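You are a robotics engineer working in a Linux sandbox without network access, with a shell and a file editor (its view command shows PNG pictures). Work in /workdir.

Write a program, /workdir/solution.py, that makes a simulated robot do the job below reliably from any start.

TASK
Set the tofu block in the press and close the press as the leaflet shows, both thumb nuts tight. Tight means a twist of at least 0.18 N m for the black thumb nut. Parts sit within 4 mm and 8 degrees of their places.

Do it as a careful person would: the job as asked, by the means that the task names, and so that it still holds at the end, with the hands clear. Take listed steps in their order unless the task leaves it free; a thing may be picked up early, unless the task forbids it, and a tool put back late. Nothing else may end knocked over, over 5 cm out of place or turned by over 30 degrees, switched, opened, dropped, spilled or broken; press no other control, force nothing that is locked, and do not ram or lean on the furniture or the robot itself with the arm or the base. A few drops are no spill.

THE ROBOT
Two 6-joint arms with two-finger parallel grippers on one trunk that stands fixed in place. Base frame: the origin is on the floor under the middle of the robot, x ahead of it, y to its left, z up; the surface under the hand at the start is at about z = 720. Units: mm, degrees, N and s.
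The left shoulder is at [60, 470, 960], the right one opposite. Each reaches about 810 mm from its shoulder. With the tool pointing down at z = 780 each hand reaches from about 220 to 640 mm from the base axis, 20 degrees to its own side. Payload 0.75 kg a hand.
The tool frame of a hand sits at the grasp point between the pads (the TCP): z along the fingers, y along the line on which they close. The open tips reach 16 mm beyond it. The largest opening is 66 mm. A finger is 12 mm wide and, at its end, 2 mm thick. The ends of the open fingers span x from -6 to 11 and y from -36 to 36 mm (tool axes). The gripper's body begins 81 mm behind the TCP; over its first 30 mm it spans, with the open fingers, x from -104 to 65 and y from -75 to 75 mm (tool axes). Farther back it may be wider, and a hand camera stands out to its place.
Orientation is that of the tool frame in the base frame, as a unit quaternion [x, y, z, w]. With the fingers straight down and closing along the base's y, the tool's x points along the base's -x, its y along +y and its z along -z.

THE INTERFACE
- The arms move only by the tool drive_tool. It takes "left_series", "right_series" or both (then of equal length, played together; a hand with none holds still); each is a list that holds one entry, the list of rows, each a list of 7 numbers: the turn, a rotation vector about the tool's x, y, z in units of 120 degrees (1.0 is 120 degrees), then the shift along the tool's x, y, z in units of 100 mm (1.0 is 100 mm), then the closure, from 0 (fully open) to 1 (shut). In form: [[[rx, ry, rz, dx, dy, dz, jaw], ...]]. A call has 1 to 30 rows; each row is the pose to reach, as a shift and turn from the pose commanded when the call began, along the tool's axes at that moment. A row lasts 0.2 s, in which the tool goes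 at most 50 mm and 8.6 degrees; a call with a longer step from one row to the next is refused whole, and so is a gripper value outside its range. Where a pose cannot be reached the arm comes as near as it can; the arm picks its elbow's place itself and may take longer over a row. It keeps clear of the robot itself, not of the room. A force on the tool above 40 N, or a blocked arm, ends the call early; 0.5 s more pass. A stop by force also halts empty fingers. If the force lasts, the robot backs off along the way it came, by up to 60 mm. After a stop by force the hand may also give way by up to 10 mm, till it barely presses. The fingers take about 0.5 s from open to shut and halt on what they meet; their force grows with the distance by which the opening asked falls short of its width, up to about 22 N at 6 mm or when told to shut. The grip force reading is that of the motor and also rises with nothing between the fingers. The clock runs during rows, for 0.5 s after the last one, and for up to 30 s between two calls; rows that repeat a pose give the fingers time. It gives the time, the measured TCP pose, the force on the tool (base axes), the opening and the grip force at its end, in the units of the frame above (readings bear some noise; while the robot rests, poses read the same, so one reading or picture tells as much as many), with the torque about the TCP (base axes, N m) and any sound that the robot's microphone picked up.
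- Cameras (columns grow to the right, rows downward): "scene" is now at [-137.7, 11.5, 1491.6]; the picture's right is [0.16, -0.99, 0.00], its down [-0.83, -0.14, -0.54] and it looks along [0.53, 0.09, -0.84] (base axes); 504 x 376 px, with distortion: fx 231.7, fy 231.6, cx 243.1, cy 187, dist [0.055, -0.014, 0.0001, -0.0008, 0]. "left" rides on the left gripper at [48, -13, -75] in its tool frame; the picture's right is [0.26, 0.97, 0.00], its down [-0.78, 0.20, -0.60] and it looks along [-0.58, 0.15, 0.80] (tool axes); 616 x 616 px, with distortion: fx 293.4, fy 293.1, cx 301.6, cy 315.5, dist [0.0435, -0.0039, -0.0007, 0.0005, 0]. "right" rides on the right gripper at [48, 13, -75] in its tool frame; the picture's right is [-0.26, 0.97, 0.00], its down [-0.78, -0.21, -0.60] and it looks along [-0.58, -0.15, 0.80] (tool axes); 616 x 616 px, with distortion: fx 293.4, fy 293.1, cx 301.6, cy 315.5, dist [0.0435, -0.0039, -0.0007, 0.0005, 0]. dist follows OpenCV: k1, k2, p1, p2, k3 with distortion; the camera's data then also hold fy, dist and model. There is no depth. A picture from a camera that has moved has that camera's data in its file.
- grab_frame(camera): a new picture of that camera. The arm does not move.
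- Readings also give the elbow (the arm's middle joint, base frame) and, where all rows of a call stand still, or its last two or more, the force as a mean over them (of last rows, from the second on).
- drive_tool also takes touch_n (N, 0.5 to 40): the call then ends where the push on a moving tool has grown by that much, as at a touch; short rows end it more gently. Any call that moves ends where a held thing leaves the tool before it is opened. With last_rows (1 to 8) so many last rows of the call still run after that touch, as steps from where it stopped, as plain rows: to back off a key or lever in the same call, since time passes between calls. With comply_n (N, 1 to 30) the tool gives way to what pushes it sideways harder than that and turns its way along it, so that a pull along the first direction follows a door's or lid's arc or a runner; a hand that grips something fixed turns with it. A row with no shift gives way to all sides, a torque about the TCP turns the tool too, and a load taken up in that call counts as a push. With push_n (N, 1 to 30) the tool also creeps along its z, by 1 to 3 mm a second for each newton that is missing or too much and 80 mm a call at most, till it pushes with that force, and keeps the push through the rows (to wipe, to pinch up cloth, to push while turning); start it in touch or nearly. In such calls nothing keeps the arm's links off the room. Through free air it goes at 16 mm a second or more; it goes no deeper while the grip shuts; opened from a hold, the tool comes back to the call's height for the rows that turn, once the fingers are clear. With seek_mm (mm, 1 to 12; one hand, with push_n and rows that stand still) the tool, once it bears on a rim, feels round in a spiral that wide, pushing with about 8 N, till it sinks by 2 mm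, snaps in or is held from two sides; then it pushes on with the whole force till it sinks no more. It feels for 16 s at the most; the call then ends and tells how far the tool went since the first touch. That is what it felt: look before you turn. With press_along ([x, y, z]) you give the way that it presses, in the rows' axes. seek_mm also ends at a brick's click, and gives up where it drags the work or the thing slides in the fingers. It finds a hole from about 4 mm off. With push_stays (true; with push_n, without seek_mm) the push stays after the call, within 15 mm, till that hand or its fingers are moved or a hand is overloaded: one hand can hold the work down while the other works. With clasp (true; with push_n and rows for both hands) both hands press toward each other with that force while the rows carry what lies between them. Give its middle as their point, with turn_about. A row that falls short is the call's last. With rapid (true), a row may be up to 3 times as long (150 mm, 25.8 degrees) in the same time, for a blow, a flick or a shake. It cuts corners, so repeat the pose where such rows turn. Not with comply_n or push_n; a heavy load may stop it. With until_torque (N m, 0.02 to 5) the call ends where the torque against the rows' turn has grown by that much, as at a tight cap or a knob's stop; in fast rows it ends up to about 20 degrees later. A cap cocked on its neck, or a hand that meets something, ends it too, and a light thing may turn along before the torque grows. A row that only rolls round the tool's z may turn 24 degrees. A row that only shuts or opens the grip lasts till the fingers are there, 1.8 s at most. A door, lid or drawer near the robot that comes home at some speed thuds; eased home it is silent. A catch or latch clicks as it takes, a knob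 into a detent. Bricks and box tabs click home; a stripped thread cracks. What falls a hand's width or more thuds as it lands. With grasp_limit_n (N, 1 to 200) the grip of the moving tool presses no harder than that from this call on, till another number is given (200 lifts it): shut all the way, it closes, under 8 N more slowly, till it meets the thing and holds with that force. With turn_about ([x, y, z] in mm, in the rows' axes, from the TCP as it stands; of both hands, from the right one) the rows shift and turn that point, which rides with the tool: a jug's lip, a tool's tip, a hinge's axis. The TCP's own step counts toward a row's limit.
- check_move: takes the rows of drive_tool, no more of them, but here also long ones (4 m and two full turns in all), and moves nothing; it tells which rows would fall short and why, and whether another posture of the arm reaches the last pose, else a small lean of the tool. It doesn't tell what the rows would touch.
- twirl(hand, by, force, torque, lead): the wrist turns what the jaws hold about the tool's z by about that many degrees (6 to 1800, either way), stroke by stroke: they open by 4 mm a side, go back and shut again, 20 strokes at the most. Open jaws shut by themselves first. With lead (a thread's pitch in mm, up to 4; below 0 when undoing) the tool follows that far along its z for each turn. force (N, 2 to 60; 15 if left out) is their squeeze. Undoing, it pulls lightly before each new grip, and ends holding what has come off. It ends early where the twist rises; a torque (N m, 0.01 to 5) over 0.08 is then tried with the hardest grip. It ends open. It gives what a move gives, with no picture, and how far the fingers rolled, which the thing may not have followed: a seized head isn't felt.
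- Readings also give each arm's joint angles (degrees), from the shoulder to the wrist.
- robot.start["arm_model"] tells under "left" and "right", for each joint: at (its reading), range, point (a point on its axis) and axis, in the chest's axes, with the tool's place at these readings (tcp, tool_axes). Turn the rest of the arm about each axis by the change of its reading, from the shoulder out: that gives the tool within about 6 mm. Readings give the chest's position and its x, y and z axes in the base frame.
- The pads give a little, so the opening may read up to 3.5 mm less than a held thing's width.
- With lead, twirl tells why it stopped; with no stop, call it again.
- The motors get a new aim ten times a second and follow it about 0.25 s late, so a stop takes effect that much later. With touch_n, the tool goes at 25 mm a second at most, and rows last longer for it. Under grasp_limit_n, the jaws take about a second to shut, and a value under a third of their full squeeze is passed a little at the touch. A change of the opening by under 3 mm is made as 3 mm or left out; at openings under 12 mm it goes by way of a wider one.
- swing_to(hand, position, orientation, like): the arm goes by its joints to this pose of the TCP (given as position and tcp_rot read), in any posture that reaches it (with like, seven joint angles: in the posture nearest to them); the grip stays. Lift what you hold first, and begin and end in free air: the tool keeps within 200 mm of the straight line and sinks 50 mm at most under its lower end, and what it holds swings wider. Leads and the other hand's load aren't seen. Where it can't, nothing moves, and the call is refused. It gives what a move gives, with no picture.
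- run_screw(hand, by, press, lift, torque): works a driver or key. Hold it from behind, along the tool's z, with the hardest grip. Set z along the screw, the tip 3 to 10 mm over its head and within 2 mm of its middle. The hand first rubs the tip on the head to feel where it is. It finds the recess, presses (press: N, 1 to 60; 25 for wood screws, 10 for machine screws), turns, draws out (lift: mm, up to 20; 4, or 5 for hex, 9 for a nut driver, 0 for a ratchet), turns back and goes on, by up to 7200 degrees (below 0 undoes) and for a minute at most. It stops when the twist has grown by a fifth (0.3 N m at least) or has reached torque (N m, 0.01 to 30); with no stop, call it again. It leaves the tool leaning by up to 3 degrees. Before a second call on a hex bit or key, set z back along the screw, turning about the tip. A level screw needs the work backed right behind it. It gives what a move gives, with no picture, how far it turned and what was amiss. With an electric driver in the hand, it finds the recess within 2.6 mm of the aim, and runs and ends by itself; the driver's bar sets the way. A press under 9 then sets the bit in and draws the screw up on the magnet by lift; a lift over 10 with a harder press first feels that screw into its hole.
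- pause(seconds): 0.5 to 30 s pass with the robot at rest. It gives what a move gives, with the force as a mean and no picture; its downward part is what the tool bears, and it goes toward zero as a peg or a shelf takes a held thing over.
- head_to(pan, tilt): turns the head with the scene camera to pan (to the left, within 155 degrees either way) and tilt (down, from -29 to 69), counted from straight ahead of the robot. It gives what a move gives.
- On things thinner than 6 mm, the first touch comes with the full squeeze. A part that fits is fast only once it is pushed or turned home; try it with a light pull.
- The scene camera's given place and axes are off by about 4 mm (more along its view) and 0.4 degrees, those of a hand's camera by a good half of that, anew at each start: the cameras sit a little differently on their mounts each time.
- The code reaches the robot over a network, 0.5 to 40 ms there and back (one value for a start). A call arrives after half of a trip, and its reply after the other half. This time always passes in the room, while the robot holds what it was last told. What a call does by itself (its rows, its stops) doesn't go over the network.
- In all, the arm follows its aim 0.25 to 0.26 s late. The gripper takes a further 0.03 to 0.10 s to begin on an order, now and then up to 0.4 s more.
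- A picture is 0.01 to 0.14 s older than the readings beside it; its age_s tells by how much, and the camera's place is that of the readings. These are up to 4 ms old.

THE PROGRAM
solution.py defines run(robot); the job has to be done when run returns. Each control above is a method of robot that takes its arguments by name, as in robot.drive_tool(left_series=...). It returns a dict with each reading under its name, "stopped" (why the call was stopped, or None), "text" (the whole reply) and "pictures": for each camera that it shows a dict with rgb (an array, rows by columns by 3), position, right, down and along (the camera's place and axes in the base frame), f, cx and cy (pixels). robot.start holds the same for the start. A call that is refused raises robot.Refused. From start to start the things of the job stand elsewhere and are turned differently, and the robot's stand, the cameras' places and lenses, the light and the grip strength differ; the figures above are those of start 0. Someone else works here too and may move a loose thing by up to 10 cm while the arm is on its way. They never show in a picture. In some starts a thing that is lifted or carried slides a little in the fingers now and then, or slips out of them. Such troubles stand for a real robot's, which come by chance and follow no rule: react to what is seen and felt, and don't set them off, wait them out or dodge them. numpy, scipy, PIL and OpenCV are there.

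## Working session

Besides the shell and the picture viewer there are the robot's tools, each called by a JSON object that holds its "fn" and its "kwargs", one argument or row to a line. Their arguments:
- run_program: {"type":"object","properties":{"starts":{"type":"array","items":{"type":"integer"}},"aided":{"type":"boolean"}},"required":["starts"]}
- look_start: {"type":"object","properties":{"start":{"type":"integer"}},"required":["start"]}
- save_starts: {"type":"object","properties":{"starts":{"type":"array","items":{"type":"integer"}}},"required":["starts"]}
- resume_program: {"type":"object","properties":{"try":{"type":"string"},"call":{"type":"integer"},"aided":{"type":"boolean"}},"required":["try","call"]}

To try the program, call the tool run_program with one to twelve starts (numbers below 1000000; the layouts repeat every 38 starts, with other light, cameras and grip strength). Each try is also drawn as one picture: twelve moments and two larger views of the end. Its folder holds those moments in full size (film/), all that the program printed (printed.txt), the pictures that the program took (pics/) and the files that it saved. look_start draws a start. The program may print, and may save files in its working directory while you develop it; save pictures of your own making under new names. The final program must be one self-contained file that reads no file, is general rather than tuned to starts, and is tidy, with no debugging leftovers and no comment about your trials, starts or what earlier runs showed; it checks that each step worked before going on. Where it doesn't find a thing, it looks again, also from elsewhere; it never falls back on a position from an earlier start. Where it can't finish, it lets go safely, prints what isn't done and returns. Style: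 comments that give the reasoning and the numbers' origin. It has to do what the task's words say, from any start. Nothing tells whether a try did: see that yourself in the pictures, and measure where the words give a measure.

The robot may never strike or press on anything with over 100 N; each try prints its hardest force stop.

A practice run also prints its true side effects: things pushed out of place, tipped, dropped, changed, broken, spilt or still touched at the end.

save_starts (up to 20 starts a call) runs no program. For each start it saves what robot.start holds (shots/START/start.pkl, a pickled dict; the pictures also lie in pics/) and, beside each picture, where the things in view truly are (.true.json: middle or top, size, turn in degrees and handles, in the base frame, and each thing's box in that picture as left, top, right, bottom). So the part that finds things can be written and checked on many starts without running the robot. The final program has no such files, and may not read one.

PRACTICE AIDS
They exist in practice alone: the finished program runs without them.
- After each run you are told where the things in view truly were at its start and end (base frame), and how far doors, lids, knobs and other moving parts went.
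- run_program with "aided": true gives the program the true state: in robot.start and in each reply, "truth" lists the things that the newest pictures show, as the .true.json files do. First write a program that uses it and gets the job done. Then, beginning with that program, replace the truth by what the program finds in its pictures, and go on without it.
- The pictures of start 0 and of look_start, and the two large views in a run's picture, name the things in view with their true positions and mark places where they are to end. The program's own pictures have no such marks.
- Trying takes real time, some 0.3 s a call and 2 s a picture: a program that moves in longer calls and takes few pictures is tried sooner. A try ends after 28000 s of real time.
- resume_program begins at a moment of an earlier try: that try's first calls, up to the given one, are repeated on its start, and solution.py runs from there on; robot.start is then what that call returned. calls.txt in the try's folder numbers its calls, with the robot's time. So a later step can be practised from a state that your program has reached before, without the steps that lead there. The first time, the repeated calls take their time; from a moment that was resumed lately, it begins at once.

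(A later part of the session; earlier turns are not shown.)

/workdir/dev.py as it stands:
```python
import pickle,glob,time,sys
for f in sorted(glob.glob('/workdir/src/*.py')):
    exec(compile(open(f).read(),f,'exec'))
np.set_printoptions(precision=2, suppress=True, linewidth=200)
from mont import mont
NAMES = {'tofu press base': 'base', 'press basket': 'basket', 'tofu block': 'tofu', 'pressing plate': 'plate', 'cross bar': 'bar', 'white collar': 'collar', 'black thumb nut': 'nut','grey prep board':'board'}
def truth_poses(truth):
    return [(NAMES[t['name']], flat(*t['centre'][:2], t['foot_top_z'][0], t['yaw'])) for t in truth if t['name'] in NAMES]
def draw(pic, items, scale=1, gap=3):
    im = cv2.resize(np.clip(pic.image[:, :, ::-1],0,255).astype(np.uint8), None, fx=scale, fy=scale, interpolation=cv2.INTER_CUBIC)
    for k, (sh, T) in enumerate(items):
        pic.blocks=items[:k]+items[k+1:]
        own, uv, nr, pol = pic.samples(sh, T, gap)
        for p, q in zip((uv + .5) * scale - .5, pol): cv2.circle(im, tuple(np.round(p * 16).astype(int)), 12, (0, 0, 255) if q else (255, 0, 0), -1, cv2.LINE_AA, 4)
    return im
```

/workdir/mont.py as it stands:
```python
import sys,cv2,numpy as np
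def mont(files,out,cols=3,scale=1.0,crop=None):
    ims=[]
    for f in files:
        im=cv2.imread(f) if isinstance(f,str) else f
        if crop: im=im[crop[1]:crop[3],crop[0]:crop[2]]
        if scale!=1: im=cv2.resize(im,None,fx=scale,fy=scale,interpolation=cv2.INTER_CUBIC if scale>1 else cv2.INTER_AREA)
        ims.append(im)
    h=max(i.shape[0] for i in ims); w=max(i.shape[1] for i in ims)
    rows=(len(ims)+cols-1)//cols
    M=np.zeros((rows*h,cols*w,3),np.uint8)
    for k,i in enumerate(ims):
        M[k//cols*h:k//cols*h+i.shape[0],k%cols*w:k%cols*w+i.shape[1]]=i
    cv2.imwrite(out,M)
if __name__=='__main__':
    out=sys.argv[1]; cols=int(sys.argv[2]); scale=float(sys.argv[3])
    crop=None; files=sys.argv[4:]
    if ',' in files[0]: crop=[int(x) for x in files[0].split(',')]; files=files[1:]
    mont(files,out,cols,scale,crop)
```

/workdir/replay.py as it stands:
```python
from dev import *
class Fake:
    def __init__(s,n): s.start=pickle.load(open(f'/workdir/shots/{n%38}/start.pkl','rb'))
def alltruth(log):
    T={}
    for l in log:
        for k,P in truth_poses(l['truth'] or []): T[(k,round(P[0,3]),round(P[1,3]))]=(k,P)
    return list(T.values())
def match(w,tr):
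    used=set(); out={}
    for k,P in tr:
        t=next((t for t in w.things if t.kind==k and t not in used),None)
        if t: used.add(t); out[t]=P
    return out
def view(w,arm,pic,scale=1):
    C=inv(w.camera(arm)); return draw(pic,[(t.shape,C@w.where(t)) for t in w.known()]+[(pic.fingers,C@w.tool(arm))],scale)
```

View /workdir/start0/pics/000_scene.png

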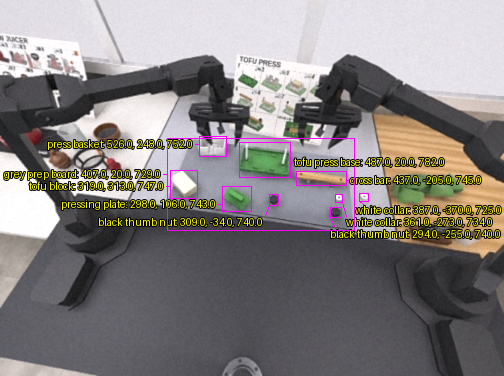

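```bash
cd /workdir && cat t13.py lay.py show.py ck.py; python3 lay.py | head -60
```

```text
from replay import *
import json
def world(n):
    w=Planner(Fake(n)); tr=[]
    for f in glob.glob(f'shots/{n}/pics/*.true.json'):
        t=json.load(open(f)); tr.append(dict(truth=t if isinstance(t,list) else t['things']))
    for t,P in match(w,alltruth(tr)).items(): w.put(t,P,[1]*6); t.sure=True
    for t in w.things:
        if t.T is None: w.put(t,flat(575,-417,720,0),[1]*6)
    w.put(w.board,flat(*w.board.T[:2,3],720,-90),[1]*6)
    return w
def d(t,r): return '%s%s%.0f'%(t.kind[:4],r.arm.side[0].upper(),r.cost)+('/%.0f'%(180-tilt_of(r.grip)) if tilt_of(r.grip)<179 else '')
def go(n):
    w=world(n); t0=time.time(); s=f'{n} '
    if not w.workable(w.where(w.base),REACH-2):
        p=w.work_place()
        if not p: return s+'NO WORKPLACE'
        r,blocking,swept=p
        for t in blocking:
            q=w.stopover(t,None,swept)
            if not q: return s+' CANNOT CLEAR '+t.kind
            s+='clear:%s>%s '%(d(t,q),q.end[:2,3].round()); w.put(t,q.end,[1]*6)
        s+='%s>%s '%(d(w.base,r),r.end[:2,3].round()); w.put(w.base,r.end,[1]*6)
    seq=[(t,0) for t in (w.basket,w.tofu,w.plate,w.bar)]
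    k=np.sign(w.where(w.base)[1,0])
    for pair in (w.collars,w.nuts): seq+=list(zip(sorted(pair,key=lambda t:t.T[1,3]),(-k,k)))
    for t,post in seq:
        goal=w.seat(t,post); r=w.route(t,w.where(t),goal,t.kind=='nut')
        if not r:
            q=w.stopover(t,goal)
            if not q: s+=' FAIL:'+t.kind+' '; w.put(t,goal,[1]*6); continue
            s+='via:%s>%s '%(d(t,q),q.end[:2,3].round()); w.put(t,q.end,[1]*6); r=w.route(t,w.where(t),goal,t.kind=='nut')
        s+=d(t,r)+' '; w.put(t,r.end,[1]*6,w.base)
    return s+'%.0fs'%(time.time()-t0)
if __name__=='__main__':
    from multiprocessing import Pool
    for r in Pool(2).map(go,eval(sys.argv[1]),1): print(r)
import json,numpy as np
for s in range(38):
    T={}
    for c in ('scene','left','right'):
        for t in json.load(open(f'shots/{s}/pics/000_{c}.true.json'))['things']:
            T[(t['name'],tuple(t['centre']))]=t
    o=[]
    for nm,k in (('tofu press base','B'),('press basket','k'),('tofu block','t'),('pressing plate','p'),('white collar','c'),('black thumb nut','n')):
        for (n,c),t in T.items():
            if n==nm: o.append('%s(%d,%d%s)'%(k,c[0],c[1],',%d'%t['yaw'] if k in 'ktp' else '')+('_' if t['foot_top_z'][0]<728 else ''))
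    print(s,' '.join(o))
"""show.py RUN cols scale idx [overlay=1] [crop]"""
from dev import *
log=pickle.load(open(glob.glob('runs/'+sys.argv[1]+'*/log.pkl')[0],'rb'))
shapes={k:v[0]() for k,v in KINDS.items()}
ims=[]; sc=float(sys.argv[3]); ov=int(sys.argv[5]) if len(sys.argv)>5 else 1
for i in eval(sys.argv[4]):
    l=log[i]; d=dict(l['pic'],rgb=cv2.imdecode(l['pic']['rgb'],1)); pic=Picture(d)
    im=cv2.resize(np.clip(pic.image[:, :, ::-1],0,255).astype(np.uint8), None, fx=sc, fy=sc, interpolation=cv2.INTER_CUBIC if sc>1 else cv2.INTER_AREA)
    items=[(shapes[k],T) for k,T in l['poses'] if k!='board']+[(fingers_shape(l['opening']),l['tool'])]
    for k,(sh,T) in enumerate((items+[(shapes[k],T) for k,T in l['poses'] if k=='board'])*ov):
        pic.blocks=items[:k]+items[k+1:]
        own,uv,nr,pol=pic.samples(sh,T,5/sc**.5)
        for p,q in zip((uv+.5)*sc-.5,pol): cv2.circle(im,tuple(np.round(p*16).astype(int)),10,(0,0,255) if q else (255,0,0),-1,cv2.LINE_AA,4)
    im=cv2.rotate(im,cv2.ROTATE_180)
    if len(sys.argv)>6: x0,y0,x1,y1=[int(sc*int(a)) for a in sys.argv[6].split(',')]; im=im[y0:y1,x0:x1].copy()
    cv2.putText(im,str(i),(5,25),0,0.9,(0,255,255),2); ims.append(im)
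mont(ims,'v/a.png',int(sys.argv[2]),1)
from dev import *
for f in sys.argv[1:]:
    st=pickle.load(open(f,'rb')); print(f,st['n'])
    for d,p in st['things']:
        print('  ',d['kind'],p,d['sure'],None if d['T'] is None else to_six(d['T']).round(1))
0 B(487,20) k(526,248,97) t(319,313,51) p(298,106,-117) c(387,-370)_ c(361,-273) n(309,-34) n(294,-255)
1 B(487,20) k(459,257,-56) t(293,238,-109) p(358,57,-71) c(251,-188) c(362,-65) n(248,-290) n(359,-286)
2 B(487,20) k(492,259,-13) t(281,274,88) p(282,103,-20) c(502,159) c(360,-3) n(362,-184) n(252,-305)
3 B(587,20) k(602,281,-18) t(440,300,81) p(451,8,-159) c(358,44) c(575,-385)_ n(448,-146) n(372,-266)
4 B(487,70) k(525,265,-14) t(322,280,-90) p(298,176,0) c(274,-69) c(382,77) n(380,-77) n(537,-73)
5 B(587,20) k(512,295,-89) t(405,289,87) p(621,198,-68) c(356,-197) c(389,43) n(353,-317) n(488,-123)
6 B(487,20) k(484,286,-99) t(326,327,-128) p(304,128,12) c(257,229) c(346,-50) n(497,-193) n(355,-365)_
7 B(487,20) k(505,188,-175) t(281,240,58) p(419,324,72) c(379,-53) c(485,-163) n(268,-193) n(367,-358)_
8 B(587,20) k(584,305,59) t(428,157,-132) p(465,-31,110) c(353,-44) c(398,-181) n(363,-132) n(618,-226)
9 B(587,20) k(520,307,-122) t(388,291,68) p(415,20,28) c(407,-358)_ c(624,-166) n(452,-145) n(605,-227)
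10 B(537,20) k(548,248,-101) t(349,290,-36) p(332,108,47) c(404,-52) c(537,-127) n(319,-84) n(323,-194)
11 B(537,20) k(487,230,-90) t(576,238,-101) p(364,194,108) c(287,-105)_ c(406,-195) n(437,-27) n(390,43)
12 B(487,20) k(447,302,169) t(312,273,-54) p(336,91,59) c(282,-19) c(386,-282) n(256,-270) n(303,-109)
13 B(437,120) k(476,349,-61) t(300,356,-132) p(279,170,81) c(335,-120) c(273,-180) n(335,-59) n(474,-96)
14 B(487,20) k(453,253,-19) t(304,284,168) p(293,176,55) c(276,-130) c(512,-261) n(385,35) n(341,-288)
15 B(437,120) k(387,330,-90) t(281,257,-178) p(485,320,61) c(279,-225)_ c(265,176) n(281,53) n(301,-7)
16 B(587,20) k(384,311,-173) t(374,188,120) p(386,46,165) c(493,50) c(429,-355)_ n(383,-153) n(482,-210)
17 B(487,20) k(428,197,85) t(279,208,-5) p(308,73,-32) c(266,-57) c(265,-231) n(298,-278) n(513,-166)
18 B(487,70) k(474,321,123) t(309,250,-24) p(287,94,-136) c(279,4) c(388,138) n(497,-87) n(518,-164)
19 B(487,70) k(515,247,-47) t(337,264,-136) p(285,102,177) c(375,-218) c(276,-21) n(533,-126) n(272,30)
20 B(487,70) k(481,321,171) t(292,342,-76) p(276,192,-122) c(293,48) c(366,-12) n(496,-234) n(261,-41)
21 B(487,20) k(510,209,-49) t(386,322,-122) p(350,80,-172) c(285,-147) c(380,-93) n(306,-284) n(265,-216)
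22 B(537,20) k(515,230,-94) t(408,234,-176) p(428,62,-98) c(574,-228) c(368,166) n(309,102) n(306,-90)
23 B(487,20) k(494,199,-101) t(364,244,30) p(359,68,-17) c(268,108) c(394,-48) n(378,-126) n(256,-2)
24 B(537,20) k(543,291,9) t(371,202,-139) p(369,52,-111) c(327,-221) c(318,-359)_ n(550,-220) n(318,-51)
25 B(487,20) k(479,245,30) t(282,270,145) p(322,139,170) c(407,156) c(255,-186) n(263,-83) n(397,-40)
26 B(587,20) k(561,310,-83) t(386,302,14) p(384,98,-55) c(484,113) c(362,-122) n(382,-40) n(481,-200)
27 B(587,20) k(601,203,-40) t(392,285,123) p(418,-16,152) c(346,71) c(600,-247) n(358,-189) n(472,-366)_
28 B(537,20) k(537,293,-8) t(360,290,-113) p(341,91,50) c(421,-41) c(345,-186) n(294,-168) n(337,-250)
29 B(487,20) k(398,235,140) t(291,227,93) p(359,71,42) c(386,-143) c(511,-157) n(266,-17) n(517,-247)
30 B(587,20) k(542,208,11) t(404,242,35) p(393,69,-2) c(353,-222) n(367,6) n(446,-117)
31 B(487,20) k(472,212,-49) t(328,269,83) p(338,127,93) c(332,-202) c(379,-197) n(257,68) n(253,-75)
32 B(487,20) k(463,265,-139) t(311,323,91) p(366,140,-179) c(371,-155) c(499,-263) n(255,36) n(505,-213)
33 B(487,20) k(443,295,71) t(321,271,105) p(317,137,89) c(375,-290) c(259,-246) n(330,-392)_ n(248,69)
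34 B(587,20) k(522,318,66) t(382,252,-134) p(396,138,4) c(352,-308) c(386,-234) n(417,-386)_ n(433,-86)
35 B(487,20) k(383,104,90) t(344,269,-93) p(301,70,-90) c(376,4) c(259,-61) n(341,-95) n(347,-236)
36 B(587,-30) k(605,194,45) t(380,211,159) p(441,8,119) c(471,151) c(483,102) n(449,-300) n(357,-155)
37 B(437,70) k(475,312,0) t(296,315,92) p(282,92,-78) c(327,-86) c(466,207) n(228,-31) n(478,-74)
```

```bash
cd /workdir && grep -v settle runs/023_start15/out.txt | cut -c1-220 | tail -75; cat runs/023_start15/printed.txt | tail; cat replay.py dev.py
```

```text
  pic12 [260] l z854 base0.98 boar0.99 bar0.79 plat0.87 bask0.89 nut0.90
   nut True [ 76.    0.1 100.1   0.1   0.3 -60.6] [440.9 125.2  92.2] [([437.0, 200.0, 841.0], 101.0, 152.0)]
grip q [ -33.9   29.4   88.    -3.6   63.3 -123.9] lag -0.14 [0.09, -0.13, 0.02] [1.8, -1.6, -0.6] 30.4
turned q [-33.9  29.4  88.1  -3.3  63.3 165.2] lag 0.75 [0.24, 0.13, 0.03] [1.8, -1.2, -0.3] 30.4
  pic13 [269] l z854 base0.97 boar1.00 bar0.85 plat0.62! bask0.96 nut0.77
   nut True [ 76.2   0.1  99.3   0.1   0.3 -49.7] [441.6 126.6  91.7] [([439.0, 202.0, 840.0], 100.0, -138.0)]
grip q [ -33.6   29.9   88.1   -3.6   62.6 -134.6] lag 0.01 [0.03, -0.22, -0.01] [-1.6, 0.7, 0.6] 30.1
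turned q [-33.6  30.1  88.1  -3.5  62.6 154.7] lag 0.73 [0.27, 0.03, 0.03] [-0.9, -0.2, 1.0] 30.1
  pic14 [278] l z847 base0.98 boar1.00 bar0.90 plat0.34! bask0.80 nut0.90
   nut True [ 76.2   0.2  97.9   0.1   0.3 -38.5] [442.7 127.1  91.2] [([440.0, 202.0, 839.0], 99.0, -67.0)]
  pic15 [283] l z840 base0.94 boar0.69 bar0.59! bask0.81 nut0.86 coll0.85
  pic16 [286] l z773 base0.91 bar0.65 plat0.74 bask0.69 nut0.85 coll0.47!
   sink [ 0.35 -0.21 -1.62] [-0.5, 0.9, 1.5]
   gripped 30.1 28.0
  pic17 [292] l z773 base0.89 bar0.78 bask0.66 nut0.81 | held [-0.2 -0.   2.6  0.1  0.3  0. ] rel [-128.4  145.    23.9   89.4    1. ] true [-129.5  144.3   24.    30. ]
  pic18 [294] l z883 base0.99 boar0.97 bar0.81 plat0.38! bask0.97 nut0.75 coll0.99 | held [-0.2 -0.   2.5 -0.   0.3 -0.1] rel [-75.2  -0.3 134.1  45.1   0.2] true [-75.   -0.7 135.  -14. ]
  pic19 [296] l z863 base0.99 boar0.97 bar0.80 plat0.34! bask0.91 nut0.83 coll0.95 | held [-0.2 -0.   2.6 -0.   0.4 -0.1] rel [-75.1  -0.8 114.7  45.1   0.1] true [-75.   -0.7 115.  -15. ]
  pic20 [298] l z861 base0.99 boar0.98 bar0.80 plat0.25! bask0.97 nut0.81 coll0.91 | held [-0.2 -0.   2.6  0.   0.4 -0. ] rel [-75.4  -0.6 112.7  45.1   0. ] true [-75.   -0.7 113.  -15. ]
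   sink [-0.15 -0.19  2.5 ] [-2.6, 2.9, 5.5]
  pic21 [301] l z853 base0.99 boar0.98 bar0.69 plat0.55! bask0.96 nut0.85 coll0.94 | held [-0.2 -0.   2.6  0.1  0.2  0. ] rel [-76.    0.1 104.5  45.2   0.2] true [-76.    0.3 105.  -15. ]
7.582548709722547
on q [-46.   52.3  45.9  -3.5  82.9  -1.2] lag -0.1 [0.18, -0.07, -0.03] [-2.6, 2.9, 5.5] 30.1
fwd q [-46.   52.2  46.1  -3.6  82.8 159.4] lag 0.54 [0.19, -0.18, 0.08] [-3.0, 3.5, 9.6] 30.1
  pic22 [303] l z852 base0.99 boar0.65 bar0.49! plat0.80 bask0.95 nut0.84 coll0.97 | held [-0.2 -0.   2.8  0.2 -0.3  0.2] rel [-76.1  -0.3 103.9  64.6   0.3] true [-76.    0.3 105.    5. ]
7.000135531781388
open q [-46.   52.4  46.2  -3.6  82.5 159.8] lag 0.14 [0.0, 0.05, 0.01] [-0.2, 0.4, 1.0] 52.2
  pic23 [306] l z847 base0.99 boar0.98 bar0.97 plat0.94 bask0.96 nut0.91 coll0.99
   nut True [-75.9  -0.1 104.2   0.3  -0.1  64.1] [442.8 127.1  91.3] [([440.0, 202.0, 839.0], 99.0, -67.0), ([443.0, 50.0, 845.0], 105.0, -84.0)]
grip q [ -46.1   51.3   47.4   -3.4   81.7 -140.3] lag -0.27 [0.17, 0.42, 0.02] [4.8, -3.7, 1.3] 30.4
turned q [-46.1  51.2  46.8  -3.4  82.2 148.5] lag 0.94 [-0.2, -0.01, 0.07] [1.3, -1.4, -5.3] 30.4
  pic24 [315] l z860 base0.99 boar0.98 bar0.60! plat0.95 bask0.96 nut0.84
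   nut True [-76.   -0.1 103.3   0.4  -0.2  75.1] [443.6 124.1  91.4] [([440.0, 199.0, 839.0], 99.0, -67.0), ([444.0, 47.0, 844.0], 104.0, -13.0)]
grip q [ -46.2   53.3   44.3   -3.6   83.8 -151.3] lag -0.05 [0.07, 0.18, -0.05] [2.7, -1.2, 4.9] 30.1
turned q [-46.4  53.2  44.6  -3.5  84.1 137.9] lag 0.73 [0.29, 0.04, 0.0] [-2.8, 1.8, 0.3] 30.1
  pic25 [326] l z851 base0.96 boar0.99 bar0.23! plat0.33! bask0.96 nut0.85
   nut True [-76.   -0.2 102.1   0.4  -0.2  85.8] [442.  124.5  90.4] [([440.0, 199.0, 839.0], 99.0, -68.0), ([441.0, 47.0, 843.0], 103.0, 57.0)]
grip q [ -46.5   51.8   46.4   -3.4   82.2 -161.8] lag -0.07 [-0.16, -0.14, 0.02] [-1.1, 1.9, 0.4] 30.4
turned q [-46.6  51.5  47.   -3.6  81.7 127.6] lag 0.51 [-0.2, 0.05, 0.04] [0.8, -2.8, 0.2] 30.4
  pic26 [336] l z859 base0.95 boar0.99 bar0.45! plat0.60! bask0.85 nut0.88
   nut True [-75.9  -0.3 101.2   0.4  -0.2  97.3] [440.7 122.1  89.3] [([440.0, 197.0, 839.0], 99.0, -69.0), ([439.0, 45.0, 842.0], 102.0, 127.0)]
grip q [ -46.8   52.6   46.5   -3.4   81.8 -112.1] lag -0.16 [0.05, -0.1, -0.04] [-2.6, 2.7, 0.2] 30.1
turned q [-46.9  52.8  46.3  -3.2  81.9 174.5] lag 3.23 [-0.16, -0.06, 0.03] [-4.0, 4.2, -0.3] 30.1
  pic27 [344] l z845 base0.97 boar0.98 bar0.41! plat0.84 bask0.97 nut0.89
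   nut True [-75.7  -0.4 100.4   0.3  -0.3 110.7] [440.3 122.   89.3] [([440.0, 197.0, 839.0], 99.0, -69.0), ([438.0, 45.0, 841.0], 101.0, -160.0)]
grip q [ -47.    52.    46.8   -2.9   81.8 -125.5] lag 2.31 [0.17, -0.02, -0.01] [5.1, -5.1, -0.2] 30.4
turned q [-47.   51.9  46.9  -3.   82.1 163.4] lag 3.35 [-0.11, -0.03, 0.05] [0.9, -1.6, 0.2] 30.4
  pic28 [355] l z855 base0.98 boar0.99 bar0.67! plat0.81 bask0.98 nut0.79
   nut True [-75.8  -0.3  99.5   0.3  -0.4 121.4] [440.1 121.3  89. ] [([440.0, 196.0, 839.0], 99.0, -69.0), ([438.0, 44.0, 840.0], 100.0, -89.0)]
grip q [ -47.2   52.9   46.4   -2.8   81.7 -136.4] lag 2.33 [0.11, 0.07, 0.04] [2.2, -1.2, 7.4] 30.1
turned q [-47.1  53.   46.5  -2.7  81.6 152.9] lag 3.01 [-0.16, -0.12, 0.03] [-1.0, 2.2, 0.6] 30.1
  pic29 [365] l z842 base0.97 boar0.98 bar0.42! plat0.84 bask0.98 nut0.91
   nut True [-75.8  -0.3  98.4   0.3  -0.5 131.6] [439.9 121.1  89.1] [([439.0, 196.0, 839.0], 99.0, -69.0), ([438.0, 44.0, 839.0], 99.0, -19.0)]
grip q [ -47.1   52.1   46.7   -2.9   81.8 -146.7] lag 2.35 [-0.2, -0.06, 0.01] [-2.7, 2.3, 0.5] 30.4
turned q [-47.   52.1  46.7  -2.9  81.8  26.6] lag 3.34 [-0.24, -0.08, 0.07] [-0.5, 2.2, -0.2] 30.4
  pic30 [376] l z853 base0.98 boar0.99 bar0.66! plat0.93 bask0.98 nut0.86
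   nut True [-75.9  -0.4  97.8   0.3  -0.5 137.6] [441.2 120.   89.8] [([440.0, 194.0, 839.0], 99.0, -68.0), ([440.0, 42.0, 839.0], 98.0, 168.0)]
== checkpoint both call 379 t 506.2
press q [ -47.1   53.5   44.6   -2.6   83.1 -153.2] lag 2.25 [0.15, 0.14, 0.03] [-1.7, 2.9, 15.2] 30.4
0 q [ -47.1   53.6   44.6   -2.5   83.1 -139.1] lag 3.13 [0.01, -0.1, 0.03] [-3.5, 3.8, 9.0] 30.4
1 q [ -47.1   53.5   44.7   -2.5   83.  -124.1] lag 3.19 [-0.02, -0.1, 0.05] [-3.4, 4.8, 7.8] 30.4
2 q [ -47.1   53.5   44.7   -2.5   82.9 -108.7] lag 2.78 [-0.07, -0.17, 0.02] [-3.1, 4.1, 10.1] 30.4
3 q [-47.1  53.6  44.7  -2.5  82.9 -94. ] lag 3.07 [-0.19, -0.08, 0.0] [-2.2, 4.3, 7.7] 30.4
4 q [-47.1  53.6  44.6  -2.5  82.8 -78.8] lag 2.81 [0.08, 0.01, 0.01] [0.5, 0.7, 13.6] 30.4
5 q [-47.1  53.6  44.6  -2.5  82.8 -63.8] lag 2.89 [-0.3, -0.21, 0.05] [-2.2, 2.5, 4.3] 30.4
6 q [-47.1  53.7  44.5  -2.5  82.8 -49. ] lag 3.03 [-0.25, -0.15, 0.03] [-3.3, 2.8, 4.6] 30.4
7 q [-47.1  53.7  44.4  -2.5  82.9 -34. ] lag 3.07 [0.09, 0.12, 0.02] [-0.1, -0.6, 7.4] 30.4
8 q [-47.2  53.8  44.3  -2.5  83.  -19. ] lag 3.02 [-0.07, 0.05, 0.03] [-0.2, 0.1, 7.4] 30.4
9 q [-47.2  53.8  44.3  -2.5  82.9  -4. ] lag 3.06 [-0.04, -0.17, 0.05] [-0.7, 0.9, 8.5] 30.4
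10 q [-47.2  53.8  44.3  -2.5  82.9  11.1] lag 2.97 [0.03, 0.0, 0.04] [2.4, -1.2, 12.9] 30.4
11 q [-47.2  53.8  44.3  -2.5  82.9  25.9] lag 3.1 [-0.07, -0.33, 0.08] [-3.6, 3.9, 3.6] 30.4
12 q [-47.2  53.9  44.2  -2.5  83.   40.6] lag 3.49 [-0.08, -0.14, 0.15] [-1.3, 0.5, 7.0] 30.4
13 q [-47.2  53.8  44.4  -2.5  82.8  55.1] lag 3.97 [0.19, 0.04, 0.3] [0.7, -1.2, 14.1] 30.4
14 q [-47.2  53.8  44.5  -2.6  82.8  69.5] lag 4.56 [-0.04, -0.04, 0.49] [-3.1, 3.0, 6.5] 30.1
  pic31 [400] l z841 base0.99 boar0.99 bar0.90 plat0.29! bask0.81 nut0.90
   nut True [-76.   -0.5  97.7   0.2  -0.8 154.9] [440.6 120.3  90.1] [([440.0, 194.0, 839.0], 99.0, -68.0), ([440.0, 42.0, 838.0], 97.0, -55.0)]
calls 403 pics 32 sim 529 real 607
from dev import *
class Fake:
    def __init__(s,n): s.start=pickle.load(open(f'/workdir/shots/{n%38}/start.pkl','rb'))
def alltruth(log):
    T={}
    for l in log:
        for k,P in truth_poses(l['truth'] or []): T[(k,round(P[0,3]),round(P[1,3]))]=(k,P)
    return list(T.values())
def match(w,tr):
    used=set(); out={}
    for k,P in tr:
        t=next((t for t in w.things if t.kind==k and t not in used),None)
        if t: used.add(t); out[t]=P
    return out
def view(w,arm,pic,scale=1):
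    C=inv(w.camera(arm)); return draw(pic,[(t.shape,C@w.where(t)) for t in w.known()]+[(pic.fingers,C@w.tool(arm))],scale)
import pickle,glob,time,sys
for f in sorted(glob.glob('/workdir/src/*.py')):
    exec(compile(open(f).read(),f,'exec'))
np.set_printoptions(precision=2, suppress=True, linewidth=200)
from mont import mont
NAMES = {'tofu press base': 'base', 'press basket': 'basket', 'tofu block': 'tofu', 'pressing plate': 'plate', 'cross bar': 'bar', 'white collar': 'collar', 'black thumb nut': 'nut','grey prep board':'board'}
def truth_poses(truth):
    return [(NAMES[t['name']], flat(*t['centre'][:2], t['foot_top_z'][0], t['yaw'])) for t in truth if t['name'] in NAMES]
def draw(pic, items, scale=1, gap=3):
    im = cv2.resize(np.clip(pic.image[:, :, ::-1],0,255).astype(np.uint8), None, fx=scale, fy=scale, interpolation=cv2.INTER_CUBIC)
    for k, (sh, T) in enumerate(items):
        pic.blocks=items[:k]+items[k+1:]
        own, uv, nr, pol = pic.samples(sh, T, gap)
        for p, q in zip((uv + .5) * scale - .5, pol): cv2.circle(im, tuple(np.round(p * 16).astype(int)), 12, (0, 0, 255) if q else (255, 0, 0), -1, cv2.LINE_AA, 4)
    return im
```

```bash
cd /workdir && grep -h STOPPED runs/*/out.txt runs/*/printed.txt 2>/dev/null | sed 's/\[[0-9]*\]//' | cut -c1-260 | sort | uniq -c | sort -rn | head; grep -n "tofu" runs/01[6-9]_start13/out.txt | head -20 | cut -c1-200; grep -h gripped runs/01[6-9]*/out.txt | sort | uniq -c
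```

```text
      2     drive_tool STOPPED: stopped in row 7 (left hand): the held thing left the tool; the commanded pose is now the measured one
      2     drive_tool STOPPED: stopped in row 2 (left hand): the held thing left the tool; the commanded pose is now the measured one
      1     drive_tool STOPPED: stopped in row 6 (left hand): the held thing left the tool; the commanded pose is now the measured one
      1     drive_tool STOPPED: stopped in row 13 (left hand): the held thing left the tool; the commanded pose is now the measured one
      1     drive_tool STOPPED: stopped in row 12 (left hand): the held thing left the tool; the commanded pose is now the measured one
      1     drive_tool STOPPED: stopped in row 1 (left hand): the held thing left the tool; the commanded pose is now the measured one
2:  pic0 [7] l z1004 base0.89 boar0.44! bar0.97 plat0.97 tofu0.98 bask0.93 nut0.89 nut0.95
5:  pic3 [13] l z969 base0.96 boar1.00 tofu0.97 bask0.92
6:  pic4 [15] l z986 base0.97 boar0.97 plat0.81 tofu0.98 bask0.93
8:  pic5 [19] r z1000 base0.75 boar0.72 bar1.00 plat0.95 tofu0.86 bask0.74 nut0.96 nut0.90 coll0.65
9:  pic6 [21] r z998 base0.85 boar0.70 bar0.85 plat0.94 tofu0.98 bask0.74 nut0.91 nut0.80 coll0.77 coll0.85
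37:tofu (np.float64(21.967893372594418), 'left', array([  2.  ,   0.  ,  30.75,   0.  , 180.  ,   0.  ]))
38:  pic18 [58] l z852 boar0.78 tofu0.78
39:  pic19 [61] l z790 boar0.48! tofu1.00
43:  pic20 [66] l z791 boar0.34! tofu0.90 | held [-1.  -0.4 -0.6 -1.8  0.7 -0. ] rel [235.1 133.5  29.9 -41.    2.7] true [235. 134.  31. -41.]
      1    gripped 1.9 28.4
      1    gripped 15.0 28.1
      1    gripped 15.0 28.5
      1    gripped 2.1 21.8
      1    gripped 21.4 27.9
      1    gripped 22.4 28.4
      1    gripped 28.8 27.7
      1    gripped 28.8 27.9
      1    gripped 34.9 28.1
      1    gripped 42.4 8.0
      1    gripped 44.0 7.4
      1    gripped 44.5 6.7
      1    gripped 45.9 6.7
      1    gripped 46.2 5.6
      1    gripped 46.4 6.3
      1    gripped 46.7 0.0
      1    gripped 46.7 4.9
      1    gripped 46.8 4.8
      1    gripped 47.0 4.5
      1    gripped 48.2 3.6
      1    gripped 48.3 3.9
```

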